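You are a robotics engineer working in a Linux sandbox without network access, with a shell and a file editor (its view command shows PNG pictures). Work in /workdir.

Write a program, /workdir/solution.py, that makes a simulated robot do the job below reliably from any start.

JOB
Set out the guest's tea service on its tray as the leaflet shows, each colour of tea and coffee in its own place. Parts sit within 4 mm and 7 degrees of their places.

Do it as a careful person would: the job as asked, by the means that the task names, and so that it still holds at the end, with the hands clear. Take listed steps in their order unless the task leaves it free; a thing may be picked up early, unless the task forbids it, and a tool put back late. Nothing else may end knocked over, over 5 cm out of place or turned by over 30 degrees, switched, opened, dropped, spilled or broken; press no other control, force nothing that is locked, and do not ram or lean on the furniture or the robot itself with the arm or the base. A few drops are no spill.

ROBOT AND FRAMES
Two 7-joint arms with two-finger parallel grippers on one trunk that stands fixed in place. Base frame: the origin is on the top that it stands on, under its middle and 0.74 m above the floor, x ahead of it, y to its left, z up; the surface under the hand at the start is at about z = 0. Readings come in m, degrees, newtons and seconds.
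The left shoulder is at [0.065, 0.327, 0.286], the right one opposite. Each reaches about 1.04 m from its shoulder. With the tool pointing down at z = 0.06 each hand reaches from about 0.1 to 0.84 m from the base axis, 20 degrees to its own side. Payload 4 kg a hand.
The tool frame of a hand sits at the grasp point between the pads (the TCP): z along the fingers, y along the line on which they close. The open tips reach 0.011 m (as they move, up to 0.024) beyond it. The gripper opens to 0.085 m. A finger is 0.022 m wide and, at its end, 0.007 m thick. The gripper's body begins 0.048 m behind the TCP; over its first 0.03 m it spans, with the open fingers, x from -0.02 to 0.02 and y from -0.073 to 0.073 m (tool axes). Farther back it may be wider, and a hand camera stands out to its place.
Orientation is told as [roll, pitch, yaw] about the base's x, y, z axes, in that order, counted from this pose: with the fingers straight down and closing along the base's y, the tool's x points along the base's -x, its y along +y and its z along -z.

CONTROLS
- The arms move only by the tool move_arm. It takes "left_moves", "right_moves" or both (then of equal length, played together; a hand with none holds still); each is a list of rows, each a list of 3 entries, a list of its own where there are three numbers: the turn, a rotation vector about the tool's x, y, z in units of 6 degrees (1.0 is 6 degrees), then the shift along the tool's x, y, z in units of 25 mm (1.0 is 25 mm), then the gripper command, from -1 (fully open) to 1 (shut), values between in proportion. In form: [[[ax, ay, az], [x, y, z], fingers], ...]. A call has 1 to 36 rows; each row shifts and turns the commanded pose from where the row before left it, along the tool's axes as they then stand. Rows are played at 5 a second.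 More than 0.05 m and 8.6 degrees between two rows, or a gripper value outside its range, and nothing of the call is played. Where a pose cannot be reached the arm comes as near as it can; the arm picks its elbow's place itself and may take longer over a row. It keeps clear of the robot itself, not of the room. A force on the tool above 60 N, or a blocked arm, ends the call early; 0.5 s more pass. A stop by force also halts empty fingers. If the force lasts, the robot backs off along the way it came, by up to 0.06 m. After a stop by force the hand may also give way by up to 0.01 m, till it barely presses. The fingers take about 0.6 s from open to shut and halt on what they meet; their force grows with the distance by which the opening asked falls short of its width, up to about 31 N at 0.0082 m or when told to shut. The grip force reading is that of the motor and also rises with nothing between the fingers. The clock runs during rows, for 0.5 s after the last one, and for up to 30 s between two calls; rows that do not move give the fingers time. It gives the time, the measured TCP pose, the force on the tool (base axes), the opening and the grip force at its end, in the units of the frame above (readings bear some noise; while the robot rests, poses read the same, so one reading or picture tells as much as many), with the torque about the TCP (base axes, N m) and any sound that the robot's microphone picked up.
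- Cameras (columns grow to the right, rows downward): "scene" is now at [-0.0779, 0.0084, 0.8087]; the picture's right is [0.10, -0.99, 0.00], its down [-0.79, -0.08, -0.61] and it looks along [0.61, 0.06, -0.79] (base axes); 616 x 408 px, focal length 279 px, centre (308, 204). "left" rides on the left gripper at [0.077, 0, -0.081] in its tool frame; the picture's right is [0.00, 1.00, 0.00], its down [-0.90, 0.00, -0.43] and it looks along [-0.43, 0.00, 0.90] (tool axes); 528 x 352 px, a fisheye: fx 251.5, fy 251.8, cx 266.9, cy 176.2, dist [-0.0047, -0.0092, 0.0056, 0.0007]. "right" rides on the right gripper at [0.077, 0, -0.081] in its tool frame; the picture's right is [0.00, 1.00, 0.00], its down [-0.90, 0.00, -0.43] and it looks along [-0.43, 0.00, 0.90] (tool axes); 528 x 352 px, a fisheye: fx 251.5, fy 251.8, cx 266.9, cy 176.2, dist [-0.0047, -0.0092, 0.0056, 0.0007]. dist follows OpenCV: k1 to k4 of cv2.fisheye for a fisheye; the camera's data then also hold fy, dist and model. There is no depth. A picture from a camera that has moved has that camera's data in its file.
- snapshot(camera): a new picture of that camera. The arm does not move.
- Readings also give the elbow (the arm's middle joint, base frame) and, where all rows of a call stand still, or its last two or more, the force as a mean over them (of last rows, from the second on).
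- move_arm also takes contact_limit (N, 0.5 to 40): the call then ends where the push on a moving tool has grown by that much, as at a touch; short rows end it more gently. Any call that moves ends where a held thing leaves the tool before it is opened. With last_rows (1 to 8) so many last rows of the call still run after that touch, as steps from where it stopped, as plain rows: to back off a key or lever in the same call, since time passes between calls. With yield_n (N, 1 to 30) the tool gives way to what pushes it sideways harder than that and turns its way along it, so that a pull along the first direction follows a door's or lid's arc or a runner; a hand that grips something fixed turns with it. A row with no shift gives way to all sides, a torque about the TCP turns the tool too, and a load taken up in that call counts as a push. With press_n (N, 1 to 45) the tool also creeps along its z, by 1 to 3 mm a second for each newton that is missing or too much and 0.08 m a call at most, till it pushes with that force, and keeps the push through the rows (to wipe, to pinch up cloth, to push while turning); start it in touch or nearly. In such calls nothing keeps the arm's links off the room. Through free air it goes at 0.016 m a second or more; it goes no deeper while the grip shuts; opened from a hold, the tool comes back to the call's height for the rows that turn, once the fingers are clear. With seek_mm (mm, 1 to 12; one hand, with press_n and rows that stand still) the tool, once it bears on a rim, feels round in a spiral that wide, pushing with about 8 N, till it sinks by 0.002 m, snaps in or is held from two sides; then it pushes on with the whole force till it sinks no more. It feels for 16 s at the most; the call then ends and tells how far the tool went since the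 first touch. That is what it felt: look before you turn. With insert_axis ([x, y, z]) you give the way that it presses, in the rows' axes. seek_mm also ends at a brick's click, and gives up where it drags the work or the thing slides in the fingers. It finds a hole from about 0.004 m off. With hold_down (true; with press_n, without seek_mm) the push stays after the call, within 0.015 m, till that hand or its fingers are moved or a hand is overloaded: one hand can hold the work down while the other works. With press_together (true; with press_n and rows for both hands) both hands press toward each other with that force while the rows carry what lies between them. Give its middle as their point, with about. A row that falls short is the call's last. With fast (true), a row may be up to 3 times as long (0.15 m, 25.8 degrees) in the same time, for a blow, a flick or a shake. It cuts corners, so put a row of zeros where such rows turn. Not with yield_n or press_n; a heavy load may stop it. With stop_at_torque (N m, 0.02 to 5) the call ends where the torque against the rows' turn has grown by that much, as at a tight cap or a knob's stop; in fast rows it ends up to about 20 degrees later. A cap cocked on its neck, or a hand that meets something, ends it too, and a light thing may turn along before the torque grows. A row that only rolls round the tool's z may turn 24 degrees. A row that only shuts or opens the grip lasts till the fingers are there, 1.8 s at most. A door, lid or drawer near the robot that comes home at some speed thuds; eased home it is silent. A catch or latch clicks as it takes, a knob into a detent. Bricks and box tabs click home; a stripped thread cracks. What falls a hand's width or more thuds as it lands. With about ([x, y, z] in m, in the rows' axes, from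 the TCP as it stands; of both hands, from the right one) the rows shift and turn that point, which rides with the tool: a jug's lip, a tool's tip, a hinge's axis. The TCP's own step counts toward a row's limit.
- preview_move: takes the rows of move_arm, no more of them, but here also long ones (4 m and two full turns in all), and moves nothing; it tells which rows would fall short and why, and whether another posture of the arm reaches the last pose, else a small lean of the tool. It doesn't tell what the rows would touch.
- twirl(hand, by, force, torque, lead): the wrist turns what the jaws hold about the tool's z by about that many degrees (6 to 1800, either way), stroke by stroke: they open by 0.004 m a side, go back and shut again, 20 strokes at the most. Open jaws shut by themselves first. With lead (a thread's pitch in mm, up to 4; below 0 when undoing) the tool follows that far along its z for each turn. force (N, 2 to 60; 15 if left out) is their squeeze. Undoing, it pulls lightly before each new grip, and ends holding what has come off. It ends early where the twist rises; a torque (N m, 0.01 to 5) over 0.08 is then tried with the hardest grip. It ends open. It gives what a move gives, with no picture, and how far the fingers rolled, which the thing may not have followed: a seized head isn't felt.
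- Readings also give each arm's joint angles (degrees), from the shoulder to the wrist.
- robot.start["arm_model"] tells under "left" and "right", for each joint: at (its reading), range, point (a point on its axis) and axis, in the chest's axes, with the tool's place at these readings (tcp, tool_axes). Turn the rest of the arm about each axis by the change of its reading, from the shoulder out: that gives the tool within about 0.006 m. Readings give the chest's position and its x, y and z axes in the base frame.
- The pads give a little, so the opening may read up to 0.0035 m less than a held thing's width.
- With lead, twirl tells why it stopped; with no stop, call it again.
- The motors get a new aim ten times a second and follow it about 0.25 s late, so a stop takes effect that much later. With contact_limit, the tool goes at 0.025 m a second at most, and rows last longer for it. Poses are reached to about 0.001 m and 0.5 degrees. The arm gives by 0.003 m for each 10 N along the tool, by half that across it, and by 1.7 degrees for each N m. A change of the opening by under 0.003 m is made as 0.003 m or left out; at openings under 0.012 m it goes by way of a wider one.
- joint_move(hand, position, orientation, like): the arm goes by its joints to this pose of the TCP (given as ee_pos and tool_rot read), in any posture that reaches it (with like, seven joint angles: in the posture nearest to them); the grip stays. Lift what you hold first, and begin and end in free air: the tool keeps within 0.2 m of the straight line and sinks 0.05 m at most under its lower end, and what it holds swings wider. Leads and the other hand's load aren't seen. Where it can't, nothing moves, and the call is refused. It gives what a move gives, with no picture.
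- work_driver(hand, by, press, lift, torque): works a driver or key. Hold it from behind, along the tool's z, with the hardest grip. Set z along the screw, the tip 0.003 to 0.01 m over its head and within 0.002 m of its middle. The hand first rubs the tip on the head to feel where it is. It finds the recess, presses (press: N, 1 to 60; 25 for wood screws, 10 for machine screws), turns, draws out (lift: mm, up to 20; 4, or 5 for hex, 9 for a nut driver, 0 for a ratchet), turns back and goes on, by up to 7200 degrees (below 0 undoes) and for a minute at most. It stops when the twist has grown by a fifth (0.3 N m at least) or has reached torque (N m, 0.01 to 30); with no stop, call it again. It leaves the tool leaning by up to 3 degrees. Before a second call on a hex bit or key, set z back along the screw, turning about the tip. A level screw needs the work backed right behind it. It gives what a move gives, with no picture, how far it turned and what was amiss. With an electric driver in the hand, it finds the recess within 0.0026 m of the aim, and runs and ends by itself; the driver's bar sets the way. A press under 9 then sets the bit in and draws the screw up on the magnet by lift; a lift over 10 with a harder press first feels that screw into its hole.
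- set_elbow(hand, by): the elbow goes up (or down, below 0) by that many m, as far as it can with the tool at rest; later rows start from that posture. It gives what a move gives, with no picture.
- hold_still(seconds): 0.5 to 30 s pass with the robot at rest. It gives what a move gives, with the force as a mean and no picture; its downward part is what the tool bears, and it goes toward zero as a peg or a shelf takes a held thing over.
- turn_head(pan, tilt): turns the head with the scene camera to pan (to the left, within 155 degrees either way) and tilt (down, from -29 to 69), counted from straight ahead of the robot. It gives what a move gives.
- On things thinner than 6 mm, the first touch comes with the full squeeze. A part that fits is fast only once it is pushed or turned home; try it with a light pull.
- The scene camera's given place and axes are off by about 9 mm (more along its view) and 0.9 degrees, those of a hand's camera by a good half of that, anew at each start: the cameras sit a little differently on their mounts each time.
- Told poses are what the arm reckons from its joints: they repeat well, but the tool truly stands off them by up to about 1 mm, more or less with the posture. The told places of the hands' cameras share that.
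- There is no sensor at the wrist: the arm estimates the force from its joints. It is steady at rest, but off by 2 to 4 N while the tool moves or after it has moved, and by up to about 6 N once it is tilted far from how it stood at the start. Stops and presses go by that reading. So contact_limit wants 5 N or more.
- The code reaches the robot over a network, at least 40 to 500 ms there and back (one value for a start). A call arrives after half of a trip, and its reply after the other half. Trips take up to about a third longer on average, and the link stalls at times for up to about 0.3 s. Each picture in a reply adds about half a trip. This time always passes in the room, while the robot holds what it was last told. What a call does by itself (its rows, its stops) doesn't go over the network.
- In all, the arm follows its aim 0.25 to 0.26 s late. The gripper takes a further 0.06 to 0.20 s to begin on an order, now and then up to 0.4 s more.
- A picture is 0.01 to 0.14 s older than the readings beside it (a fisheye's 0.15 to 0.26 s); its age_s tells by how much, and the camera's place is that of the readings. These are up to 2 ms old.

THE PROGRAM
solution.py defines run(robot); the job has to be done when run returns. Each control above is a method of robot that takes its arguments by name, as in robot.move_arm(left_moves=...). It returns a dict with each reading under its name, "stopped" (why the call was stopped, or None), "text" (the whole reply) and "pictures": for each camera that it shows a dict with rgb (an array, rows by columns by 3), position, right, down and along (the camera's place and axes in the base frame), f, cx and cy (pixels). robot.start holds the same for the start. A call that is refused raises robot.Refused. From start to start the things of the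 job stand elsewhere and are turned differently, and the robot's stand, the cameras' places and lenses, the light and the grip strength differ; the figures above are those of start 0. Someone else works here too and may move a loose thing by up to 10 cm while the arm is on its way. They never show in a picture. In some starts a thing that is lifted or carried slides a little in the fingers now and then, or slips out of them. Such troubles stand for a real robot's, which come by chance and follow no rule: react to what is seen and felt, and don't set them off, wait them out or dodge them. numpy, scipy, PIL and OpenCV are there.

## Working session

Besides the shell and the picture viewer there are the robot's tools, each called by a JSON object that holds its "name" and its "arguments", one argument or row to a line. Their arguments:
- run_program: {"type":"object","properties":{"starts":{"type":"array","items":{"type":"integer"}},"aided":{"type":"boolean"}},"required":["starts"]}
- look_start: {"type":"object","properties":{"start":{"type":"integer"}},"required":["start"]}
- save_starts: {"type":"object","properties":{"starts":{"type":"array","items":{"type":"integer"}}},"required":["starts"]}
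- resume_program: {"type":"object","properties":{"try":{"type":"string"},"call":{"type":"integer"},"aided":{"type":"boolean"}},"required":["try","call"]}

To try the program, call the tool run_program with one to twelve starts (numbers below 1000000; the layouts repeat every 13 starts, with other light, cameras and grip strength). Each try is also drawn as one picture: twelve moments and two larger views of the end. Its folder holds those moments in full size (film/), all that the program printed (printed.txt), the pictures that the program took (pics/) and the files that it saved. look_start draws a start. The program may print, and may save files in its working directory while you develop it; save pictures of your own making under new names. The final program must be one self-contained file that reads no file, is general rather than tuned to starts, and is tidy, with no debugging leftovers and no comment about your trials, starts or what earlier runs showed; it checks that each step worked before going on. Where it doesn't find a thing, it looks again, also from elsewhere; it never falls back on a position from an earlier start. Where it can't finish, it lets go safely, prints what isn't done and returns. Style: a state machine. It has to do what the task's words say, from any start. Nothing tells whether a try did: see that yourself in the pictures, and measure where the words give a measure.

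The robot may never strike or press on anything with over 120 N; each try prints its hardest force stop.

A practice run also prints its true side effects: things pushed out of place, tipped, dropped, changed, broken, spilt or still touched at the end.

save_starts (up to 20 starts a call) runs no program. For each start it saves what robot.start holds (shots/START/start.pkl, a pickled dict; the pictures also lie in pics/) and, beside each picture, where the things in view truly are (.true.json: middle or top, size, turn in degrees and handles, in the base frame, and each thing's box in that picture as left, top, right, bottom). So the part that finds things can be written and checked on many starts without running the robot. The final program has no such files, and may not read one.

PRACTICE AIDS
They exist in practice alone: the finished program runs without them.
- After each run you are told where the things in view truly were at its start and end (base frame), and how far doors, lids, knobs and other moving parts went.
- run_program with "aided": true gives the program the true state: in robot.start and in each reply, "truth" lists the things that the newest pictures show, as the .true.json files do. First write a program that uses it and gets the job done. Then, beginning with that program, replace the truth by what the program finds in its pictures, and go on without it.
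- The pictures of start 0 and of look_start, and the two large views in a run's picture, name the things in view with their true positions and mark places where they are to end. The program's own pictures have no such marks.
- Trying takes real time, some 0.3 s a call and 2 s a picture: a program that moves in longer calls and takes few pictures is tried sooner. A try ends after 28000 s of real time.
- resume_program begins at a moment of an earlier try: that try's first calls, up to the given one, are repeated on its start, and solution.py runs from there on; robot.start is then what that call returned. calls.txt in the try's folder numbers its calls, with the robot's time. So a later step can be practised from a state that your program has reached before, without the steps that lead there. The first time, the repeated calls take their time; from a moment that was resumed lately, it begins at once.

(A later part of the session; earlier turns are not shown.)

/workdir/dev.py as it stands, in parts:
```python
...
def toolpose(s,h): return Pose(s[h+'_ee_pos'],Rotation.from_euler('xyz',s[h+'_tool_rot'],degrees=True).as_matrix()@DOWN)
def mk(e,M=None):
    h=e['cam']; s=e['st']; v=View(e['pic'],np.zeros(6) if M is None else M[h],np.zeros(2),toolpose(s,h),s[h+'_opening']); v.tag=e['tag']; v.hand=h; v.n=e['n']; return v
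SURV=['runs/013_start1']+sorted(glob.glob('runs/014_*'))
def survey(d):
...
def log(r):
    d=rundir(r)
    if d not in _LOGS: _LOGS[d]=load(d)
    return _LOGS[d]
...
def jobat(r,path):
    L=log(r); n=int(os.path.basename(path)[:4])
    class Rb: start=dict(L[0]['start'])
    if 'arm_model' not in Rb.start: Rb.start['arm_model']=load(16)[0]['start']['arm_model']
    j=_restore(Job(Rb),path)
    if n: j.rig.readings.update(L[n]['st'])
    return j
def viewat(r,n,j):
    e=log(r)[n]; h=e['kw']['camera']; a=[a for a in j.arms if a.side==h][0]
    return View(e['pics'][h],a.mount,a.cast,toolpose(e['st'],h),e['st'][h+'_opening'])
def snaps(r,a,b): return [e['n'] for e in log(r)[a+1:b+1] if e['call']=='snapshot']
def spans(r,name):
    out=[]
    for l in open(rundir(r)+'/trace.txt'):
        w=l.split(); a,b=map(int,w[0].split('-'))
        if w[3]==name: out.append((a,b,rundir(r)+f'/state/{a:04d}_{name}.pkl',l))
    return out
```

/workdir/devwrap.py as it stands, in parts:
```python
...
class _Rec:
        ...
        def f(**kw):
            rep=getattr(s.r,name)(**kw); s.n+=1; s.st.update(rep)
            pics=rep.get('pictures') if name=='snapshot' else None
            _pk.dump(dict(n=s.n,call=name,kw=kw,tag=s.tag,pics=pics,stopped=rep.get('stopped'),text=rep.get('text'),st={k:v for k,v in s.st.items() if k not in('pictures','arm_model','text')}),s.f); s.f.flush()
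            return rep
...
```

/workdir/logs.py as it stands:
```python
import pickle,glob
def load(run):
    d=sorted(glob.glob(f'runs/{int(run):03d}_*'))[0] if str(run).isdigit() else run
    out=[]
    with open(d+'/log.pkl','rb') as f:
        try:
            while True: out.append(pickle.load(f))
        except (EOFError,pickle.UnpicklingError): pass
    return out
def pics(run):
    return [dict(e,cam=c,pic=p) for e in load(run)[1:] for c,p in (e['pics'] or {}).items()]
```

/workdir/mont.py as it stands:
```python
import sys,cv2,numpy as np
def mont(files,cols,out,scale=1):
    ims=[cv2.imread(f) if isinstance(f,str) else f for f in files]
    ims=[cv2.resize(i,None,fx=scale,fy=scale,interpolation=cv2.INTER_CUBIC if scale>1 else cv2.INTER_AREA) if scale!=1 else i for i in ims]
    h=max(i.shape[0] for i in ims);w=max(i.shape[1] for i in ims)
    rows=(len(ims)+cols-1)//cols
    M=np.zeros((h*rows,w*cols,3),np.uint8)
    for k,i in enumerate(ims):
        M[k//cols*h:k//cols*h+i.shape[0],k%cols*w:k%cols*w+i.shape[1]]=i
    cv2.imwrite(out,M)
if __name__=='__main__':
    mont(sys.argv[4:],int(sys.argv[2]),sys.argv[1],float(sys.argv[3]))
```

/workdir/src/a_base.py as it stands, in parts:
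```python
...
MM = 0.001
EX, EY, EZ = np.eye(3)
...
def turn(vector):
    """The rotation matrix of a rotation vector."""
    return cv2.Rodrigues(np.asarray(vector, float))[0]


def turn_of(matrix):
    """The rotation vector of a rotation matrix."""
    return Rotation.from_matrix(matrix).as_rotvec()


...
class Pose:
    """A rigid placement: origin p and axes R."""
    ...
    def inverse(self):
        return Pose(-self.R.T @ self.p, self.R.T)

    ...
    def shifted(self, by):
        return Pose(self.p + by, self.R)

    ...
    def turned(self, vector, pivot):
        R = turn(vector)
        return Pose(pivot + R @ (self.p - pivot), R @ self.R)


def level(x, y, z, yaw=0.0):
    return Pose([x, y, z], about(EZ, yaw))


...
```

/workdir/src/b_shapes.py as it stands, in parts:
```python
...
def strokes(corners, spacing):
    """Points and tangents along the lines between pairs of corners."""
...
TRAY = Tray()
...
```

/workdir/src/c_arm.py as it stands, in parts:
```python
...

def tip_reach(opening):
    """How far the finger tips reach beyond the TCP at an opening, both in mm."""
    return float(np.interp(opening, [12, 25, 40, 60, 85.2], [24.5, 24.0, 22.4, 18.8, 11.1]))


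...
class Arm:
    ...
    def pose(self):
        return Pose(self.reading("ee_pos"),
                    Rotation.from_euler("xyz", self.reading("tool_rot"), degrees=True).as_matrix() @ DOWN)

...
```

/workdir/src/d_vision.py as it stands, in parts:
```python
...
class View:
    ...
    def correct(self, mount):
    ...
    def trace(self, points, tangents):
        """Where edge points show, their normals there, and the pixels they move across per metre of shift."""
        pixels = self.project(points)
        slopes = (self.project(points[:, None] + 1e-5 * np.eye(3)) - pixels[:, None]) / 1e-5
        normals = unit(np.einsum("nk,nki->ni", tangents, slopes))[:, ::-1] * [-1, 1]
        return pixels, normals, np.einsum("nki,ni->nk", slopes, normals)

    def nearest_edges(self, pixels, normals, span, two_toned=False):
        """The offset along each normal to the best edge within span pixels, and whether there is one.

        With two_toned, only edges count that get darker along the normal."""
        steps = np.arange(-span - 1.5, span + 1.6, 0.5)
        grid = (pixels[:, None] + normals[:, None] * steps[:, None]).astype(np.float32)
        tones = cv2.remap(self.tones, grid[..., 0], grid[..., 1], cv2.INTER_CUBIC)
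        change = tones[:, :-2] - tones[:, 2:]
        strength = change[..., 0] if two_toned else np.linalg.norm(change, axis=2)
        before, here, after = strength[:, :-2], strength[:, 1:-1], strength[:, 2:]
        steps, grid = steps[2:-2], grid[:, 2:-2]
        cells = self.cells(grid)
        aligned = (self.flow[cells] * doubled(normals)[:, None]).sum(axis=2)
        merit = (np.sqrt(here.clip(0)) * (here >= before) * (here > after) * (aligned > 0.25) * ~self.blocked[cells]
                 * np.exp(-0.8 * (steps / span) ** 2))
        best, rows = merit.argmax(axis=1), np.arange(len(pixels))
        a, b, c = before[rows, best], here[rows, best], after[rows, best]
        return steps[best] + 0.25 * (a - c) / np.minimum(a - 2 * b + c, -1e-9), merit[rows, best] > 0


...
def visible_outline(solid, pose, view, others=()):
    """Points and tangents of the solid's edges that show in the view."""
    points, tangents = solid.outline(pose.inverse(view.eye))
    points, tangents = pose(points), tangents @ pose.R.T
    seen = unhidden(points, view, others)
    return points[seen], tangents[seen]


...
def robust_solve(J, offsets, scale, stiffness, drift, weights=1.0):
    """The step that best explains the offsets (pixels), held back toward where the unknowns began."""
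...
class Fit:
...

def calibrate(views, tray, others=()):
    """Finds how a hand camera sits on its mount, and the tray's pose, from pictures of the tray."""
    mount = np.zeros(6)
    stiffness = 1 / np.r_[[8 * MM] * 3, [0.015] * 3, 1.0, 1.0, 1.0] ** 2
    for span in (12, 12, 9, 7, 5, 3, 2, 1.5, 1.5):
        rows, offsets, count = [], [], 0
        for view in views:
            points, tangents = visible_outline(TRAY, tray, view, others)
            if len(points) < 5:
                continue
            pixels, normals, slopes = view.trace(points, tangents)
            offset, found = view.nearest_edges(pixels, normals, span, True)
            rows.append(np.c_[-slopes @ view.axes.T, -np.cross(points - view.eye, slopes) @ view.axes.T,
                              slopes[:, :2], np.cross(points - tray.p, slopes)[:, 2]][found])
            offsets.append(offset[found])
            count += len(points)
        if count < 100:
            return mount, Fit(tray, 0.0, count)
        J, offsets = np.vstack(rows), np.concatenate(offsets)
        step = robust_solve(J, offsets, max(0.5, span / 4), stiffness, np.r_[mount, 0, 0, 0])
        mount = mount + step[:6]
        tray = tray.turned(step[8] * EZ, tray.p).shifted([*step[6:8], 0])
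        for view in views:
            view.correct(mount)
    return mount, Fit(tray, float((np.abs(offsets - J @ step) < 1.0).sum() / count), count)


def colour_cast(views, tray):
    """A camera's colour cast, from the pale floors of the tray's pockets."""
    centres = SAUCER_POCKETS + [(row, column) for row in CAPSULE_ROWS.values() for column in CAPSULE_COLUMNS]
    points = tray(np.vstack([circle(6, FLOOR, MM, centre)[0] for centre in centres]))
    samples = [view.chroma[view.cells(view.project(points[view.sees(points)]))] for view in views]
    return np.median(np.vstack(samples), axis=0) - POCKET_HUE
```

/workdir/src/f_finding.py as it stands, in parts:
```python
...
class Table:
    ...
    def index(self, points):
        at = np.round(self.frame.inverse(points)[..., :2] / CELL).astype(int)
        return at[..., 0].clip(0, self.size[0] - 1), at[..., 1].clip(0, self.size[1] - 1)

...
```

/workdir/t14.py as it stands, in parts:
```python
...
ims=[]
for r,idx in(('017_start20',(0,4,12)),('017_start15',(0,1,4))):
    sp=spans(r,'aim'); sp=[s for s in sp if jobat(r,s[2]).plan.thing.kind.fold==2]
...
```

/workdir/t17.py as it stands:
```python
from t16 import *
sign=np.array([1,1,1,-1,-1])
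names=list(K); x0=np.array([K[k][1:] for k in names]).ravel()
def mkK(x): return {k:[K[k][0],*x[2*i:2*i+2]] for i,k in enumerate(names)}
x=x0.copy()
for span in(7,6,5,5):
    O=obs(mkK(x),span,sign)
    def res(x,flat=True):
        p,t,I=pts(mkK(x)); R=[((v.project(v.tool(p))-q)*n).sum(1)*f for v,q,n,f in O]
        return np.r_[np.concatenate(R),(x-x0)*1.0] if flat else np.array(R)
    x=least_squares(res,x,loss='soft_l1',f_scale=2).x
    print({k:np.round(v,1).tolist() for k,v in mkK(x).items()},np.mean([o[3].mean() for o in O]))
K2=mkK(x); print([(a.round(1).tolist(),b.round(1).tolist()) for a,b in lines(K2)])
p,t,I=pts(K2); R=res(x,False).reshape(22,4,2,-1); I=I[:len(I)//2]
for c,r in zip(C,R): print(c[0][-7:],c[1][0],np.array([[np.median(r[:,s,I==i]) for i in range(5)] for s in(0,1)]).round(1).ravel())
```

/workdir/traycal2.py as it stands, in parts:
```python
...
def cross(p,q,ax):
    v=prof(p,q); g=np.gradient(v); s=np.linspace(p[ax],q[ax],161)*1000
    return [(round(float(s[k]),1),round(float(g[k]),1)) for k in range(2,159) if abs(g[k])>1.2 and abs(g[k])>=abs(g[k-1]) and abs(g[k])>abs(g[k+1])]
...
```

```bash
cd /workdir && sed -i 's/R=res(x,False).reshape(22,4,2,-1); I=I\[:len(I)\/\/2\]/R=res(x,False); I=I[:len(I)\/\/2]; R=[r.reshape(len(r),2,-1) for r in np.split(R,np.cumsum([len(c[2][:4]) for c in C])[:-1])]/' t17.py && python t17.py | tail -23
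```

```text
[([7.8, 46.1, 6.5], [10.7, 44.1, -25.7]), ([10.6, 49.4, -24.4], [8.6, 51.0, -1.6]), ([11.0, 45.2, -28.6], [11.0, 47.8, -28.3]), ([-7.7, 41.2, 4.4], [-10.3, 42.2, -18.3]), ([6.0, 43.8, 11.8], [-6.0, 41.5, 6.6])]
_start1 l [-0.6  0.7 -0.1  0.2  0.6  0.9 -0.8 -0.1 -1.  -0.8]
_start1 r [-0.  -0.   4.2 -0.4  1.8  1.2 -1.   2.3 -0.7  0.3]
start13 l [ 0.9 -0.7  0.5 -0.6  0.1  0.3 -0.1  0.6  0.1  0.4]
start13 r [ 0.6 -0.7  2.2 -0.6 -0.1  0.5 -0.6  1.2  0.1  0.2]
start15 l [ 2.8 -2.7 -1.1 -2.4 -1.9 -3.2  3.3 -0.3  2.1  1.8]
start15 r [ 2.9 -3.  -0.4 -2.8 -2.6 -2.8  2.6  0.   2.8  3.3]
start17 l [ 0.1 -0.4 -1.1 -0.  -0.7 -1.   0.7 -1.4  0.2  0. ]
start17 r [ 1.6 -1.7  1.3 -1.5 -0.9 -0.4  0.6  1.4  0.9  0.9]
start18 l [-1.   1.  -0.1  1.   0.5  1.  -0.6 -0.6 -0.9 -1. ]
start18 r [-1.2  0.9 -1.   1.   0.   0.3 -0.5 -0.5 -1.  -0.5]
start19 l [ 0.9 -0.8 -1.2 -0.5 -1.2 -1.6  0.9 -0.9  0.9  0.3]
start19 r [-1.   1.2 -1.4  0.9 -0.5 -0.6  0.   2.2 -0.2  0.9]
start21 l [ 3.  -3.3 -1.  -2.4 -1.8 -1.2  0.7  0.1  0.2  1. ]
start21 r [ 1.8 -1.7  3.5 -1.7 -0.4  1.8 -1.7 -0.6 -0.1  2.1]
start22 l [ 0.3 -0.2 -0.6 -0.  -0.7 -0.4  0.5 -0.4  0.4  0.2]
start22 r [ 0.3  0.1 -1.5  0.3 -1.1 -2.1  2.3  0.3  2.7  2.2]
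start23 l [ 1.1 -1.3  0.1 -1.  -1.1 -1.2  1.  -0.1  0.8  0.3]
start23 r [ 0.9 -0.8  2.1 -0.1  0.4 -0.4  0.1  2.1 -0.   0.7]
start24 l [ 1.7 -1.6  0.8 -1.7 -1.4 -1.3  1.4  1.2  1.6  0.9]
start24 r [-0.3  0.  -1.7 -0.3 -0.9 -3.8  3.9 -0.9  2.8  1.2]
start25 l [-1.3  1.4 -0.3  1.2  0.  -1.2  1.4 -1.8  0.5 -0. ]
start25 r [ 0.5 -0.4  1.4  0.1  0.2 -0.7  1.   1.   0.7  0.1]
```

```bash
cd /workdir && python - <<'E'
import re
s=open('src/d_vision.py').read()
s=s.replace('''    def nearest_edges(self, pixels, normals, span, two_toned=False):
        """The offset along each normal to the best edge within span pixels, and whether there is one.

        With two_toned, only edges count that get darker along the normal."""''','''    def nearest_edges(self, pixels, normals, span, two_toned=False, masked=True):
        """The offset along each normal to the best edge within span pixels, and whether there is one.

        With two_toned, only edges count that get darker along the normal; with masked, none on the fingers."""''')
s=s.replace('''(aligned > 0.25) * ~self.blocked[cells]
                 * np.exp(-0.8 * (steps / span) ** 2))''','''(aligned > 0.25)
                 * ~(self.blocked[cells] & masked) * np.exp(-0.8 * (steps / span) ** 2))''')
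a=s.index('def calibrate('); b=s.index('def colour_cast')
s=s[:a]+'''def calibrate(views, tray):
    """Finds how a hand camera sits on its mount, and the tray's pose, from pictures of the tray and the open pads."""
    mount = np.zeros(6)
    stiffness = 1 / np.r_[[8 * MM] * 3, [0.015] * 3, 1.0, 1.0, 1.0] ** 2
    for span, on_pads in ((12, 0), (12, 0), (9, 0), (7, 0), (5, 0), (3, 0), (3, 6), (3, 4), (2, 2.5), (1.5, 2), (1.5, 1.5)):
        rows, offsets, count = [], [], 0
        for view in views:
            outlines = [(*visible_outline(TRAY, tray, view), span, True),
                        (view.tool(PAD_EDGES[0]), PAD_EDGES[1] @ view.tool.R.T, on_pads, False)]
            for points, tangents, reach, of_tray in outlines:
                if len(points) < 5 or not reach:
                    continue
                pixels, normals, slopes = view.trace(points, tangents)
                offset, found = view.nearest_edges(pixels, normals, reach, True, masked=of_tray)
                moved = np.c_[slopes[:, :2], np.cross(points - tray.p, slopes)[:, 2]] * of_tray
                rows.append(np.c_[-slopes @ view.axes.T, -np.cross(points - view.eye, slopes) @ view.axes.T, moved][found])
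                offsets.append(offset[found])
                count += len(points)
        if count < 100:
            return mount, Fit(tray, 0.0, count)
        J, offsets = np.vstack(rows), np.concatenate(offsets)
        step = robust_solve(J, offsets, max(0.5, span / 4, on_pads / 3), stiffness, np.r_[mount, 0, 0, 0])
        mount = mount + step[:6]
        tray = tray.turned(step[8] * EZ, tray.p).shifted([*step[6:8], 0])
        for view in views:
            view.correct(mount)
    return mount, Fit(tray, float((np.abs(offsets - J @ step) < 1.0).sum() / count), count)


'''+s[b:]
open('src/d_vision.py','w').write(s)
s=open('src/c_arm.py').read()
s=s.replace('''

def tip_reach(''','''
# Edges of the fully open pads in the tool's frame; the hand camera has the darker side of each on its right.
PAD_LINES = np.array([((7.8, 46.1, 6.5), (10.7, 44.1, -25.7)), ((10.6, 49.4, -24.4), (8.6, 51.0, -1.6)),
                      ((11.0, 44.8, -28.6), (11.0, 48.2, -28.3)), ((-10.3, 42.2, -18.3), (-7.7, 41.2, 4.4))])
PAD_EDGES = strokes([*PAD_LINES, *PAD_LINES[:, ::-1] * [1, -1, 1]], 1.5 * MM)


def tip_reach(''',1)
open('src/c_arm.py','w').write(s)
E
cat > t18.py <<'E'
from dev import *
for d in SURV:
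    P=[p for p in pics(d) if p['call']=='snapshot']; M,TR=pickle.load(open(d+'/cal.pkl','rb'))
    T=[t for e in load(d)[1:] for t in e['st'].get('truth') or [] if t['name']=='tea tray'][0]
    for h in('right','left'):
        V=[mk(p) for p in P if p['cam']==h]; m,f=calibrate(V,level(*T['centre'][:2],0,T['yaw']-90))
        v=V[0]; px,n,_=v.trace(v.tool(PAD_EDGES[0]),PAD_EDGES[1]@v.tool.R.T); o,fo=v.nearest_edges(px,n,3,True,False)
        print(d[-7:],h[0],round(f.support,2),'tray new',((f.pose.p[:2]-T['centre'][:2])/MM).round(1),'old',((TR[h][0][:2]-T['centre'][:2])/MM).round(1),round(f.pose.yaw-T['yaw']+90,2),'dm',((m-M[h])/MM).round(1),'pad rms',np.sqrt(np.mean(o[fo]**2)).round(2),fo.mean().round(2))
E
python t18.py
```

```text
_start1 r 0.89 tray new [-2.1  2.5] old [-2.   2.3] 0.63 dm [ 0.1  0.7  0.2  2.2 -0.  -2.2] pad rms 1.14 0.99
_start1 l 0.86 tray new [-0.8  0.3] old [-0.8  0.3] -0.03 dm [ 0.5  0.1  0.1  0.1 -1.3 -0. ] pad rms 1.39 0.99
start13 r 0.86 tray new [0.8 1. ] old [0.9 1. ] 0.05 dm [-0.4  0.8 -0.1  2.2  1.1  0. ] pad rms 1.86 0.98
start13 l 0.92 tray new [0.4 0.2] old [0.4 0.2] 0.05 dm [-0.3  0.6  0.1  1.8  0.8 -0.2] pad rms 1.09 0.92
start15 r 0.8 tray new [ 0.2 -1.7] old [ 0.2 -1.7] -0.02 dm [-2.   0.6 -0.1  1.4  4.6  1.7] pad rms 1.27 0.91
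start15 l 0.86 tray new [-0.2 -1.2] old [-0.2 -1.1] 0.04 dm [-2.   0.1  0.1  0.3  5.4  0.8] pad rms 0.89 0.96
start17 r 0.87 tray new [ 0.6 -0.6] old [ 0.7 -0.7] -0.07 dm [-0.7  0.5 -0.   1.5  1.7  0. ] pad rms 1.55 0.95
start17 l 0.87 tray new [-1.1 -0.2] old [-1.2 -0.1] -0.0 dm [-0.6 -0.3  0.1 -0.9  1.5  0.3] pad rms 0.99 0.95
start18 r 0.81 tray new [-0.1  0.3] old [-0.1  0.3] -0.05 dm [ 0.3 -0.2 -0.  -0.5 -0.8 -0.1] pad rms 1.07 0.95
start18 l 0.87 tray new [-0.1  1.2] old [-0.1  1.2] 0.08 dm [ 0.9 -0.   0.  -0.2 -2.5 -0.3] pad rms 2.05 0.95
start19 r 0.91 tray new [ 0.6 -1.4] old [ 1.4 -1.9] -0.65 dm [-0.4 -0.5 -0.2 -1.8  0.9 -7.7] pad rms 1.42 1.0
start19 l 0.85 tray new [-0.5 -0.4] old [-0.5 -0.4] 0.02 dm [-0.7 -0.2 -0.  -0.6  1.5  0.2] pad rms 0.72 0.98
start21 r 0.93 tray new [ 3.  -0.6] old [ 2.8 -0.3] -0.22 dm [ 0.1  1.5  0.4  3.8 -0.4  4.5] pad rms 0.79 1.0
start21 l 0.82 tray new [ 1.2 -0.8] old [ 1.4 -0.8] 0.4 dm [-0.7  1.   0.1  2.5  1.6  0. ] pad rms 0.77 0.97
start22 r 0.91 tray new [ 0.9 -1.5] old [ 0.6 -1.3] -0.67 dm [-0.3 -0.9 -0.4 -3.   0.4  3.7] pad rms 1.88 1.0
start22 l 0.88 tray new [-0.4 -0.3] old [-0.4 -0.3] 0.06 dm [-0.6 -0.1 -0.1 -0.4  1.2  0.3] pad rms 0.85 1.0
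start23 r 0.95 tray new [-0.1  0.2] old [0.4 0. ] 0.18 dm [-0.5  0.4  0.   0.8  1.  -3.2] pad rms 0.39 0.94
start23 l 0.87 tray new [-0.3 -0.2] old [-0.3 -0.2] -0.09 dm [-0.6 -0.1 -0.1 -0.4  1.3  0.3] pad rms 1.88 0.99
start24 r 0.83 tray new [-1.3 -0.4] old [-1.1 -0.5] -0.02 dm [-0.9 -1.2 -0.4 -3.7  2.1  0. ] pad rms 0.61 0.98
start24 l 0.88 tray new [-0.3 -0.5] old [-0.3 -0.5] 0.03 dm [-1.2  0.5  0.2  1.5  3.   0.1] pad rms 1.82 0.99
start25 r 0.81 tray new [-0.5 -0.1] old [-0.7  0. ] -0.09 dm [-0.  -0.1 -0.1 -0.4 -0.2  3.3] pad rms 1.6 0.98
start25 l 0.81 tray new [-2.3  0.1] old [-2.3  0.1] -0.0 dm [-0.3 -1.4 -0.2 -3.7  0.7  0.4] pad rms 2.14 0.95
```

```bash
cd /workdir && cat > t18.py <<'E'
from dev import *
I=np.concatenate([[i]*len(strokes([l],1.5*MM)[0]) for i,l in enumerate([*PAD_LINES]*2)])
for d in SURV:
    P=[p for p in pics(d) if p['call']=='snapshot']; M,TR=pickle.load(open(d+'/cal.pkl','rb'))
    T=[t for e in load(d)[1:] for t in e['st'].get('truth') or [] if t['name']=='tea tray'][0]
    for h in('right','left'):
        V=[mk(p) for p in P if p['cam']==h]; m,f=calibrate(V,level(*T['centre'][:2],0,T['yaw']-90))
        O=[]
        for v in V:
            px,n,_=v.trace(v.tool(PAD_EDGES[0]),PAD_EDGES[1]@v.tool.R.T); o,fo=v.nearest_edges(px,n,3,True,False); O.append(np.where(fo,o,np.nan))
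        O=np.array(O)
        print(d[-7:],h[0],round(f.support,2),'tray',((f.pose.p[:2]-T['centre'][:2])/MM).round(1),round(f.pose.yaw-T['yaw']+90,2),np.array([np.nanmedian(O[:,I==i]) for i in range(8)]).round(1),'views',np.nanmedian(O[:,I==0],axis=1).round(1))
E
python t18.py
```

```text
_start1 r 0.89 tray [-2.1  2.5] 0.63 [ 0.2 -0.1 -2.7  0.4 -0.3 -0.1 -1.4 -0.1] views [ 0.2  0.9 -0.4]
_start1 l 0.86 tray [-0.8  0.3] -0.03 [-0.1  0.1  0.1 -0.2 -0.  -0.2  0.3  0.1] views [-0.7  0.5 -1.7  0.5 -0.4  0.1 -0.6  0.1  0.2 -0.2]
start13 r 0.86 tray [0.8 1. ] 0.05 [-0.1  0.1 -0.9 -0.  -0.1  0.5 -0.9  0.1] views [ 1.1 -0.9  0.9  0.1 -1.7 -0.3]
start13 l 0.92 tray [0.4 0.2] 0.05 [-0.1 -0.2  0.9 -0.1 -0.1 -0.2  0.8 -0.1] views [ 1.3  0.1 -0.1 -0.8 -0.5 -0.1 -0.1]
start15 r 0.8 tray [ 0.2 -1.7] -0.02 [-0.2 -0.  -0.2 -0.3  0.1 -0.1 -1.1 -0.4] views [-1.8  0.6  2.7 -0.2 -1.1]
start15 l 0.86 tray [-0.2 -1.2] 0.04 [-0.1 -0.1  1.2 -0.1  0.2 -0.9  0.7  0.1] views [ 0.  -0.3  2.8 -0.1 -0.3  0.5 -0.3 -0.5]
start17 r 0.87 tray [ 0.6 -0.6] -0.07 [-0.2 -0.1 -0.2  0.1 -0.2 -0.1 -0.3 -0.2] views [-2.2  0.1 -0.  -0.5 -0. ]
start17 l 0.87 tray [-1.1 -0.2] -0.0 [-0.   0.3  0.7  0.1  0.2  0.1  0.6  0.2] views [-1.5 -0.2  1.1  0.6  0.7  0.2 -0.5 -0.8]
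start18 r 0.81 tray [-0.1  0.3] -0.05 [ 0.1  0.1 -0.   0.   0.1 -0.1  0.   0.5] views [ 0.9  0.1 -1.4  1.1 -0.4]
start18 l 0.87 tray [-0.1  1.2] 0.08 [-0.2  0.1  0.2 -0.4 -0.  -0.1  0.8 -0. ] views [-0.3  0.5 -2.2 -0.4 -0.2  0.7  1.8 -0.3]
start19 r 0.91 tray [ 0.6 -1.4] -0.65 [-0.1 -0.   0.   0.1  0.2  0.1 -2.3  0.2] views [-2.  0. -0.]
start19 l 0.85 tray [-0.5 -0.4] 0.02 [-0.1  0.2  1.2 -0.2  0.4 -0.4  1.4  0.3] views [-0.8 -0.3  1.8  0.2  0.7  0.   0.  -1.7 -0.1 -0.7]
start21 r 0.93 tray [ 3.  -0.6] -0.22 [-0.1 -0.4 -0.5  0.3 -0.5  0.4 -3.2 -0.8] views [ 0.4 -0.4 -0.1]
start21 l 0.82 tray [ 1.2 -0.8] 0.4 [-0.9  1.   1.1  0.6  0.1 -0.   1.3  0.2] views [ 0.7 -1.6 -0.  -2.2 -1.8 -1.3 -0.3  0.2  0.5 -2. ]
start22 r 0.91 tray [ 0.9 -1.5] -0.67 [-0.7  0.3  0.7 -0.2 -0.1 -0.  -2.6 -0.8] views [-3.  -0.8 -0.1]
start22 l 0.88 tray [-0.4 -0.3] 0.06 [-0.1 -0.1  0.4 -0.  -0.1 -0.1  0.1 -0.1] views [-0.5  0.   1.7  0.6  1.   0.1 -0.5 -1.  -0.1 -0.6]
start23 r 0.95 tray [-0.1  0.2] 0.18 [-0.2  0.1 -1.4 -0.5  0.2 -0.2 -0.8  0.4] views [ 0.  -0.8  0.1]
start23 l 0.87 tray [-0.3 -0.2] -0.09 [-0.   0.   0.4  0.2 -0.  -0.1  0.3  0.1] views [-2.1  0.3 -0.5 -0.4  0.5 -0.   0.   0.  -1.   0.2]
start24 r 0.83 tray [-1.3 -0.4] -0.02 [ 0.1  0.1 -0.1 -0.2  1.  -1.2 -0.2 -0.5] views [-0.6 -0.8  1.1  1.3  0.1 -1.5  0.9]
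start24 l 0.88 tray [-0.3 -0.5] 0.03 [-0.  -0.2 -0.4  0.1 -0.1 -0.1 -0.9 -0.2] views [ 1.4 -0.4  1.6 -0.2 -0.5  0.1]
start25 r 0.81 tray [-0.5 -0.1] -0.09 [-0.3  0.  -1.1 -0.4 -0.  -0.3 -1.4 -0. ] views [-1.7  0.8 -0.3]
start25 l 0.81 tray [-2.3  0.1] -0.0 [-0.   0.1 -0.4 -0.3 -0.2 -0.  -0.  -0.1] views [-2.8  0.4  0.2  1.1  1.4  0.7 -0.4 -0.6 -0.9 -1.3]
```

```bash
cd /workdir && cat > t19.py <<'E'
from dev import *
I=np.concatenate([[i]*len(strokes([l],1.5*MM)[0]) for i,l in enumerate([*PAD_LINES]*2)])
for d in SURV[2:3]+SURV[-1:]:
    V,tray,T=survey(d)
    for h in('right','left'):
        W=[v for v in V if v.hand==h]; v0=W[0]
        px,n,_=v0.trace(v0.tool(PAD_EDGES[0]),PAD_EDGES[1]@v0.tool.R.T)
        for v in W:
            o,fo=v.nearest_edges(px,n,7,True,False)
            ax=np.array([v.picture[k] for k in('right','down','along')])@v.tool.R
            print(d[-7:],h,(v.tool.inverse(v.picture['position'])/MM).round(2),ax[0].round(4),ax[1].round(4),np.array([np.median(o[I==i]) for i in (0,1,2,4,5,6)]).round(1),v.picture.get('age_s'))
E
python t19.py
```

```text
start15 right [ 77.67   0.75 -80.8 ] [0.0017 1.     0.0005] [-0.9031  0.0017 -0.4296] [-5.5000e+00  5.4000e+00  4.0000e-01  2.3000e+00 -2.1000e+00  2.5705e+08] 0.17
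start15 right [ 76.34   0.52 -81.22] [ 0.0007  1.     -0.0024] [-0.9023 -0.0003 -0.4312] [-5.5  5.3 -0.3  2.2 -2.1 -5.3] 0.192
start15 right [ 76.39  -0.35 -81.31] [0.0007 1.     0.0015] [-0.902   0.0013 -0.4317] [-5.6  5.3 -0.2  2.3 -2.1 -5.7] 0.185
start15 right [ 77.     0.43 -80.45] [ 0.0007  1.     -0.0027] [-0.9025 -0.0005 -0.4309] [-5.5  5.3 -0.2  2.3 -2.1 -5.3] 0.168
start15 right [ 77.23   1.04 -80.09] [-0.0003  1.     -0.0013] [-0.9012 -0.0009 -0.4333] [-5.5  5.3 -0.2  2.2 -2.3 10.8] 0.168
start15 left [ 77.34   0.24 -81.91] [0.0015 1.     0.0012] [-0.9032  0.0018 -0.4292] [-2.9  2.8  2.3  1.8 -1.9 -0.3] 0.213
start15 left [ 76.79   0.72 -81.93] [ 0.0005  1.     -0.0016] [-0.9031 -0.0002 -0.4295] [-2.8  2.7  2.3  1.7 -1.8 -0.3] 0.2
start15 left [ 76.21  -0.36 -82.27] [ 0.001  1.    -0.001] [-0.9019  0.0005 -0.432 ] [-2.8  2.8  2.3  1.8 -1.9 -0.3] 0.196
start15 left [ 76.71   0.67 -82.17] [ 0.0018  1.     -0.0012] [-0.9021  0.0011 -0.4314] [-2.7  2.7  2.3  1.7 -1.8 -0.3] 0.194
start15 left [ 76.56   0.79 -82.8 ] [ 0.0012  0.9999 -0.0011] [-0.9035  0.0006 -0.4284] [-2.9  2.8  2.3  1.8 -1.9 -0.3] 0.204
start15 left [ 77.37  -0.02 -82.31] [ 0.0008  1.     -0.0006] [-0.9031  0.0004 -0.4296] [-2.8  2.7  2.3  1.7 -1.8 -0.3] 0.22
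start15 left [ 77.19   0.17 -82.46] [ 0.0019  1.0001 -0.0026] [-0.9034  0.0006 -0.429 ] [-2.9  2.8  1.8  1.8 -1.9 -0.1] 0.219
start15 left [ 76.93   0.65 -81.71] [ 0.0013  1.     -0.0034] [-0.9022 -0.0003 -0.4313] [-2.9  2.8  2.3  1.7 -1.9 -0.3] 0.221
start25 right [ 76.38   0.26 -80.19] [-0.0001  1.      0.0002] [-0.9016  0.0001 -0.4327] [-2.   1.7 -1.7  2.2 -2.5 -1.2] 0.17
start25 right [ 75.9   -0.6  -80.81] [-0.0004  1.      0.0021] [-0.9025  0.0005 -0.4306] [-2.1  1.7 -1.7  2.3 -2.4 -4.3] 0.182
start25 right [ 76.69  -0.7  -80.82] [-0.0009  1.0001  0.0009] [-0.9029 -0.0003 -0.4299] [-2.1  1.7 -1.7  2.3 -2.5 -1.3] 0.181
start25 left [ 76.85   0.89 -82.12] [ 0.0014  1.     -0.0004] [-0.9024  0.001  -0.431 ] [      -1.8        1.5        4.2        3.1       -3.5 84319116.9] 0.193
start25 left [ 76.36  -0.06 -82.25] [-0.0009  1.      0.0003] [-0.9021 -0.0006 -0.4314] [      -1.8        1.5        0.7        3.        -3.5 -3126624.4] 0.168
start25 left [ 77.45  -0.8  -82.19] [-0.0001  1.0001  0.0009] [-0.903   0.0003 -0.4296] [       -1.7         1.3         0.7         3.         -3.4 -33485893.1] 0.186
start25 left [ 76.36  -0.44 -82.55] [-0.0005  1.      0.0017] [-0.9024  0.0002 -0.431 ] [      -1.8        1.5        0.7        3.1       -3.5 33251520.9] 0.191
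start25 left [ 76.35  -0.72 -82.56] [0.0004 1.     0.0012] [-0.9027  0.0008 -0.4304] [       -1.8         1.5         0.7         3.1        -3.5 -53670651.2] 0.177
start25 left [ 75.72  -0.09 -81.49] [ 0.0019  1.0001 -0.0002] [-0.9016  0.0016 -0.4327] [       -1.8         1.5         0.7         3.         -3.5 -33374791.1] 0.196
start25 left [ 77.18  -0.67 -83.59] [ 0.0014  1.     -0.0016] [-0.9027  0.0006 -0.4305] [       -1.8         1.5         2.1         3.1        -3.6 -53553107.1] 0.169
start25 left [ 76.5    0.29 -81.91] [-0.0006  0.9999 -0.0003] [-0.9018 -0.0006 -0.4323] [      -1.8        1.5        2.3        3.1       -3.5 13645646. ] 0.175
start25 left [ 76.82  -0.1  -82.04] [ 0.0017  1.     -0.0012] [-0.9022  0.0009 -0.4314] [       -1.8         1.5         4.1         3.1        -3.5 -49238687. ] 0.197
start25 left [ 76.75   0.58 -81.95] [-0.0011  1.      0.0007] [-0.9021 -0.0008 -0.4317] [      -1.8        1.5        0.8        3.1       -3.5 43309684.9] 0.18
```

```bash
cd /workdir && cat > t20.py <<'E'
from dev import *
for r in('017_start20','017_start15'):
    L=log(r); D={}
    for (a,b,f,l) in spans(r,'aim')+spans(r,'verify'):
        j=jobat(r,f); n=snaps(r,a,b)[0]; v=viewat(r,n,j); A=j.arm.aimed
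        ax=np.array([v.picture[k] for k in('right','down','along')]); cam=Pose(v.picture['position'],Rotation.from_matrix(ax.T).as_matrix())
        D.setdefault(j.arm.side,[]).append((A,v.tool,cam))
    for h,R in D.items():
        def sd(i,k):
            rel=[r[i].inverse@r[k] for r in R]; R0=rel[0].R
            m=Pose(np.mean([p.p for p in rel],0),R0@turn(np.mean([turn_of(R0.T@p.R) for p in rel],0)))
            e=np.array([np.r_[((r[k]@m.inverse).p-r[i].p)/MM,np.degrees(turn_of((r[k]@m.inverse).R@r[i].R.T))] for r in R])
            return e.std(0).round(2),(m.p/MM).round(2)
        print(r,h,len(R),'\n aimed-read',*sd(0,1),'\n aimed-cam ',*sd(0,2),'\n read-cam  ',*sd(1,2))
E
python t20.py
```

```text
017_start20 left 44 
 aimed-read [0.34 0.33 0.48 0.1  0.11 0.14] [-0.05 -0.   -0.22] 
 aimed-cam  [0.35 0.43 0.51 0.09 0.11 0.12] [ 76.96   0.56 -82.37] 
 read-cam   [0.26 0.36 0.18 0.03 0.03 0.03] [ 77.04   0.57 -82.13]
017_start15 left 25 
 aimed-read [0.31 0.32 0.43 0.12 0.1  0.12] [-0.01 -0.05 -0.1 ] 
 aimed-cam  [0.46 0.3  0.54 0.13 0.12 0.12] [ 76.52   0.22 -82.21] 
 read-cam   [0.39 0.2  0.19 0.05 0.06 0.03] [ 76.57   0.42 -82.07]
```

```bash
cd /workdir && cat > t21.py <<'E'
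from dev import *
for r in('017_start20',):
    L=log(r); D={}
    for e in L[1:200]:
        if e['call']=='snapshot' and e['kw']['camera']=='left':
            T=toolpose(e['st'],'left'); p=e['pics']['left']; ax=np.array([p[k] for k in('right','down','along')])
            c=np.array(p['position']); d=c-T([.077,0.0003,-.0821])
            print(e['n'],e['tag'][:14].ljust(14),T.p.round(3),round(e['st']['left_tool_rot'][2]),'tool',(T.inverse(c)/MM).round(2),'base',(d/MM).round(2),np.round(e['st']['left_joint angles']))
E
python t21.py
```

```text
14 survey         [0.531 0.463 0.2  ] 106 tool [ 78.1   -0.46 -81.62] base [ 1.06 -0.93 -0.2 ] [-25.  31.  -1.  87. -14.  65. 104.]
16 survey         [0.533 0.466 0.2  ] -164 tool [ 77.39   0.52 -82.1 ] base [ 0.43 -0.11  0.09] [-15.  22.   2. 102.  -1.  43.   1.]
18 survey         [0.53  0.468 0.2  ] -74 tool [ 76.62   0.58 -82.38] base [ 0.39 -0.34  0.19] [  -7.   31.    2.   87.   13.   65. -103.]
20 survey         [0.509 0.753 0.216] -137 tool [ 76.94   0.71 -82.21] base [ 0.22 -0.35  0.09] [-43.  36.   0.  74.   0.  56.  -0.]
23 survey         [0.649 0.812 0.216] -140 tool [ 77.51   0.54 -82.18] base [0.52 0.12 0.19] [-39.  64.   1.  17.  -0.  85.  -0.]
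25 survey         [0.661 0.468 0.217] -167 tool [ 77.64   0.25 -81.53] base [ 0.72  0.22 -0.4 ] [-13.  36.   0.  74.   0.  56.  -0.]
27 survey         [0.65  0.091 0.216] 158 tool [ 77.65  -0.   -81.63] base [ 0.81  0.   -0.31] [22. 39. -1. 69.  1. 59. -0.]
29 survey         [0.54  0.193 0.217] 164 tool [ 77.89   0.4  -81.26] base [ 0.99 -0.39 -0.61] [16. 22. -0. 98. -0. 46.  0.]
31 survey         [0.368 0.109 0.33 ] 144 tool [ 77.81  -0.27 -81.69] base [ 1.05 -0.05 -0.2 ] [ 31.   0.  -4. 104.   0.  62.   0.]
33 survey         [0.437 0.468 0.297] -160 tool [ 77.51   0.96 -81.86] base [ 0.75 -0.43 -0.11] [-14.   4.   7. 106.  -1.  57.   1.]
36 approach:lower [0.38  0.731 0.124] -90 tool [ 76.5    0.48 -82.  ] base [ 0.18 -0.5  -0.1 ] [-50.  38.   3.  88.  -2.  54. -37.]
38 approach:lower [0.46  0.73  0.124] -90 tool [ 76.6    0.58 -82.3 ] base [ 0.28 -0.4   0.2 ] [-44.  44.   2.  76.  -1.  61. -44.]
42 grasp:lower di [0.422 0.73  0.05 ] -90 tool [ 76.4    0.35 -82.  ] base [ 0.04 -0.6  -0.1 ] [-47.  47.   2.  86.  -2.  48. -40.]
46 aim:lower divi [0.46  0.572 0.086] -90 tool [ 76.5    0.35 -82.2 ] base [ 0.04 -0.5   0.1 ] [-30.  37.   2. 100.  -2.  44. -57.]
50 aim:lower divi [0.461 0.572 0.085] -90 tool [ 76.4    0.49 -82.1 ] base [ 0.19 -0.6   0.  ] [-30.  37.   2. 100.  -2.  44. -57.]
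54 aim:lower divi [0.46  0.571 0.085] -90 tool [ 76.4    0.49 -82.1 ] base [ 0.19 -0.6   0.  ] [-30.  37.   2. 100.  -2.  44. -57.]
58 aim:lower divi [0.462 0.571 0.085] -90 tool [ 76.5    0.69 -82.3 ] base [ 0.39 -0.5   0.2 ] [-29.  37.   3. 100.  -2.  44. -57.]
65 verify:lower d [0.46  0.572 0.104] -90 tool [ 76.4    0.72 -82.5 ] base [ 0.42 -0.6   0.4 ] [-29.  35.   3.  99.  -2.  46. -56.]
69 approach:upper [0.44  0.75  0.098] -90 tool [ 76.1    0.72 -82.1 ] base [ 0.42 -0.9   0.  ] [-47.  46.   2.  77.  -2.  57. -41.]
71 approach:upper [0.519 0.75  0.098] -90 tool [ 76.7    0.82 -82.2 ] base [ 0.52 -0.3   0.1 ] [-41.  53.   3.  61.  -2.  66. -46.]
75 grasp:upper di [0.482 0.75  0.053] -90 tool [ 76.35   0.58 -82.17] base [ 0.28 -0.66  0.07] [-44.  53.   2.  72.  -2.  55. -44.]
79 aim:upper divi [0.479 0.572 0.095] -180 tool [ 77.36   0.37 -82.14] base [ 0.36 -0.07  0.03] [-43.  40. -21.  95.  18.  48.  15.]
83 aim:upper divi [0.479 0.572 0.095] -180 tool [ 77.35   0.77 -81.94] base [ 0.36 -0.47 -0.17] [-43.  40. -21.  95.  18.  48.  15.]
87 aim:upper divi [0.479 0.571 0.095] -180 tool [ 77.26   0.57 -81.93] base [ 0.26 -0.27 -0.17] [-43.  39. -20.  96.  17.  48.  15.]
91 aim:upper divi [0.48  0.572 0.094] -180 tool [ 77.45   0.67 -82.34] base [ 0.46 -0.37  0.23] [-43.  40. -20.  95.  17.  48.  15.]
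95 aim:upper divi [0.478 0.572 0.095] -180 tool [ 77.25   0.77 -82.03] base [ 0.26 -0.47 -0.07] [-43.  39. -20.  96.  17.  48.  15.]
99 aim:upper divi [0.479 0.573 0.095] -180 tool [ 77.55   0.73 -81.94] base [ 0.56 -0.43 -0.16] [-43.  39. -20.  95.  17.  48.  16.]
103 aim:upper divi [0.479 0.571 0.094] -180 tool [ 77.56   0.57 -82.24] base [ 0.56 -0.27  0.13] [-42.  39. -20.  96.  17.  48.  16.]
107 aim:upper divi [0.481 0.572 0.095] -180 tool [ 77.36   0.47 -82.14] base [ 0.36 -0.17  0.03] [-42.  40. -19.  95.  16.  48.  16.]
114 verify:upper d [0.476 0.572 0.108] -180 tool [ 77.56   0.39 -81.94] base [ 0.56 -0.09 -0.16] [-43.  38. -19.  95.  16.  50.  17.]
118 approach:break [0.502 0.782 0.112] -86 tool [ 76.49   0.46 -82.14] base [ 0.2  -0.5   0.04] [-45.  54.   2.  57.  -1.  69. -48.]
120 approach:break [0.582 0.787 0.113] -86 tool [ 76.5    0.36 -81.74] base [ 0.1  -0.5  -0.36] [-41.  66.   3.  32.  -2.  83. -52.]
124 grasp:breakfas [0.544 0.784 0.068] -86 tool [ 76.58   0.57 -81.94] base [ 0.3  -0.4  -0.16] [-42.  61.   3.  49.  -2.  70. -50.]
128 aim:breakfast  [0.436 0.549 0.118] -90 tool [ 76.54   0.77 -82.17] base [ 0.47 -0.46  0.07] [-31.  30.  -1. 105.   1.  45. -60.]
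136 verify:breakfa [0.436 0.549 0.118] -90 tool [ 76.3    0.62 -82.1 ] base [ 0.32 -0.7   0.  ] [-30.  30.   0. 104.   0.  45. -60.]
140 approach:mint  [0.423 0.834 0.113] -36 tool [ 76.26  -0.13 -82.  ] base [ 0.35 -0.78 -0.1 ] [-54.  52.   1.  61.  -1.  67. -89.]
142 approach:mint  [0.469 0.898 0.113] -36 tool [ 76.12  -0.16 -82.1 ] base [ 0.45 -0.88  0.  ] [-54.  67.   2.  28.  -2.  85. -89.]
146 grasp:mint tea [0.448 0.866 0.068] -36 tool [ 76.32  -0.05 -82.4 ] base [ 0.35 -0.68  0.3 ] [-54.  61.   1.  50.  -1.  69. -90.]
150 aim:mint tea   [0.435 0.596 0.118] -90 tool [ 76.69   0.78 -82.13] base [ 0.48 -0.31  0.03] [-44.  34. -13. 100.  10.  48. -63.]
157 verify:mint te [0.435 0.595 0.12 ] -90 tool [ 76.59   0.48 -82.23] base [ 0.18 -0.41  0.13] [-43.  33. -12.  99.   9.  48. -62.]
161 approach:camom [0.548 0.738 0.116] -179 tool [ 77.6    0.26 -82.3 ] base [0.6  0.05 0.2 ] [-40.  54.  -1.  56.   0.  70.  39.]
163 approach:camom [0.548 0.658 0.116] -179 tool [ 77.7    0.46 -82.1 ] base [ 0.7  -0.15 -0.  ] [-34.  47.  -1.  70.   0.  62.  33.]
167 grasp:camomile [0.548 0.698 0.07 ] 180 tool [ 77.91   0.6  -82.2 ] base [ 0.9  -0.31  0.1 ] [-38.  54.  -1.  66.   1.  60.  37.]
171 aim:camomile t [0.483 0.549 0.126] -180 tool [ 77.5    0.44 -82.1 ] base [ 0.5  -0.13  0.  ] [-28.  34.  -1.  96.   1.  50.  27.]
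178 verify:camomil [0.483 0.549 0.132] -180 tool [ 77.6    0.34 -81.7 ] base [ 0.6  -0.03 -0.4 ] [-28.  33.  -1.  95.   1.  51.  27.]
182 approach:berry [0.489 0.821 0.118] -48 tool [ 75.76  -0.3  -82.26] base [ 0.38 -1.32  0.17] [-50.  56.  -1.  50.   1.  73. -83.]
184 approach:berry [0.532 0.857 0.118] -48 tool [ 76.06  -0.02 -82.27] base [ 0.39 -0.91  0.17] [-48.  69.  -0.  22.   0.  89. -84.]
188 grasp:berry te [0.52  0.846 0.074] -48 tool [ 75.94   0.55 -82.27] base [ 0.89 -0.63  0.17] [-48.  66.  -0.  36.  -0.  77. -83.]
192 aim:berry tea  [0.483 0.596 0.127] -90 tool [ 76.07   0.21 -82.2 ] base [-0.09 -0.93  0.1 ] [-40.  37. -11.  90.   8.  54. -64.]
199 verify:berry t [0.482 0.596 0.132] -90 tool [ 76.34   0.38 -82.27] base [ 0.08 -0.66  0.17] [-39.  37. -11.  90.   9.  54. -65.]
```

```bash
cd /workdir && cat > t22.py <<'E'
from dev import *
for d in SURV+['runs/016_start0','runs/017_start20','runs/017_start15']:
    P=[p for p in pics(d) if p['call']=='snapshot']
    for h in('right','left'):
        A=[];y=[];W=[]
        for e in P:
            if e['cam']==h:
                T=toolpose(e['st'],h); A.append(np.c_[T.R,np.eye(3)]); y.append(np.array(e['pic']['position'])-T([.077,0,-.0815]))
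                ax=np.array([e['pic'][k] for k in('right','down','along')])@T.R; W.append(ax)
        if len(A)<4: continue
        A=np.vstack(A);y=np.concatenate(y); x=np.linalg.solve(A.T@A+1e-3*np.eye(6),A.T@y)
        print(d[-9:],h[0],len(W),'m',(x[:3]/MM).round(2),'b',(x[3:]/MM).round(2),'res',((y-A@x).reshape(-1,3).std(0)/MM).round(2),np.mean(W,0)[0].round(4),np.mean(W,0)[2].round(4))
E
python t22.py
```

```text
13_start1 l 10 m [-0.27 -0.18  1.27] b [-0.27  0.38  1.85] res [0.28 0.26 0.18] [0.0018 1.     0.0007] [-0.4313  0.0001  0.9022]
4_start13 r 6 m [-0.36 -0.07  1.89] b [ 0.72 -0.35  0.89] res [0.15 0.25 0.1 ] [-0.      1.      0.0011] [-0.43   -0.001   0.9028]
4_start13 l 7 m [-0.52  0.02  1.48] b [ 0.42 -0.55  2.32] res [0.21 0.17 0.39] [0.0004 1.     0.0009] [-0.43   -0.0006  0.9029]
4_start15 r 5 m [-0.02  0.06  1.1 ] b [ 0.28 -0.68  0.35] res [0.35 0.24 0.38] [ 0.0007  1.     -0.0009] [-0.4313  0.0011  0.9022]
4_start15 l 8 m [-0.65 -0.05  1.67] b [ 0.   -0.58  2.43] res [0.23 0.27 0.31] [ 0.0012  1.     -0.0013] [-0.43    0.0017  0.9028]
4_start17 r 5 m [-0.02  0.27  0.52] b [-0.36 -0.39 -0.08] res [0.06 0.18 0.17] [0.0004 1.     0.001 ] [-0.4311 -0.0007  0.9023]
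4_start17 l 8 m [-0.06 -0.09  0.03] b [-0.46 -0.44  0.45] res [0.24 0.24 0.28] [-0.0006  1.      0.0008] [-0.4306 -0.0009  0.9026]
4_start18 r 5 m [-0.38  0.03  1.78] b [-0.33  0.28  1.09] res [0.22 0.26 0.23] [0.0015 1.     0.0011] [-0.4302 -0.0003  0.9027]
4_start18 l 8 m [-0.14  0.22  0.25] b [-0.16  0.65  0.67] res [0.19 0.21 0.3 ] [0.0009 1.     0.0014] [-0.4304 -0.0009  0.9027]
4_start19 l 10 m [-0.49 -0.17  1.37] b [ 0.15 -0.69  1.91] res [0.22 0.36 0.23] [0.0002 1.     0.0006] [-0.4307 -0.0005  0.9025]
4_start21 l 10 m [-0.72  0.09  2.17] b [0.68 0.02 2.7 ] res [0.31 0.16 0.15] [ 0.0003  1.     -0.0005] [-0.43    0.0006  0.9029]
4_start22 l 10 m [-0.86  0.11  2.9 ] b [-0.21 -0.6   3.62] res [0.18 0.28 0.25] [-0.0023  1.     -0.0008] [-0.4301 -0.0002  0.9028]
4_start23 l 10 m [ 0.15 -0.04 -0.79] b [-0.69  0.19 -0.34] res [0.17 0.11 0.19] [0.0013 1.     0.0003] [-0.43    0.0004  0.9028]
4_start24 r 7 m [-0.75 -0.08  2.6 ] b [ 0.5  -0.41  1.5 ] res [0.24 0.39 0.59] [-0.      1.      0.0005] [-0.4321 -0.0005  0.9018]
4_start24 l 6 m [-0.33 -0.14  0.28] b [ 0.13 -0.81  0.93] res [0.18 0.22 0.23] [ 0.0002  1.     -0.0004] [-0.4313  0.0004  0.9022]
4_start25 l 10 m [ 0.27 -0.15 -1.5 ] b [-0.63 -0.02 -0.86] res [0.38 0.33 0.58] [0.0003 1.     0.0001] [-0.4312  0.      0.9023]
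16_start0 r 26 m [-0.14 -0.    0.51] b [ 0.25  0.54 -0.43] res [0.19 0.22 0.16] [-0.0012  1.      0.0007] [-0.4305 -0.0012  0.9026]
16_start0 l 90 m [-0.14 -0.08 -0.24] b [0.63 0.34 0.39] res [0.19 0.16 0.18] [-0.0008  1.      0.0004] [-0.4307 -0.0007  0.9025]
7_start20 r 15 m [ 0.38  0.02 -0.61] b [ 0.6  -0.12 -1.67] res [0.15 0.18 0.26] [0.0001 1.     0.    ] [-0.4303  0.      0.9027]
7_start20 l 155 m [-0.12 -0.02  0.47] b [ 0.59 -0.45  1.09] res [0.21 0.2  0.19] [ 0.0003  1.     -0.0002] [-0.4303  0.0003  0.9027]
7_start15 r 33 m [-0.51  0.08  2.14] b [ 0.21 -0.6   1.19] res [0.29 0.23 0.24] [ 0.0006  1.     -0.0009] [-0.431   0.0011  0.9024]
7_start15 l 106 m [-0.12 -0.02 -0.03] b [-0.22 -0.6   0.59] res [0.21 0.24 0.25] [ 0.0007  1.     -0.0014] [-0.4302  0.0015  0.9027]
```

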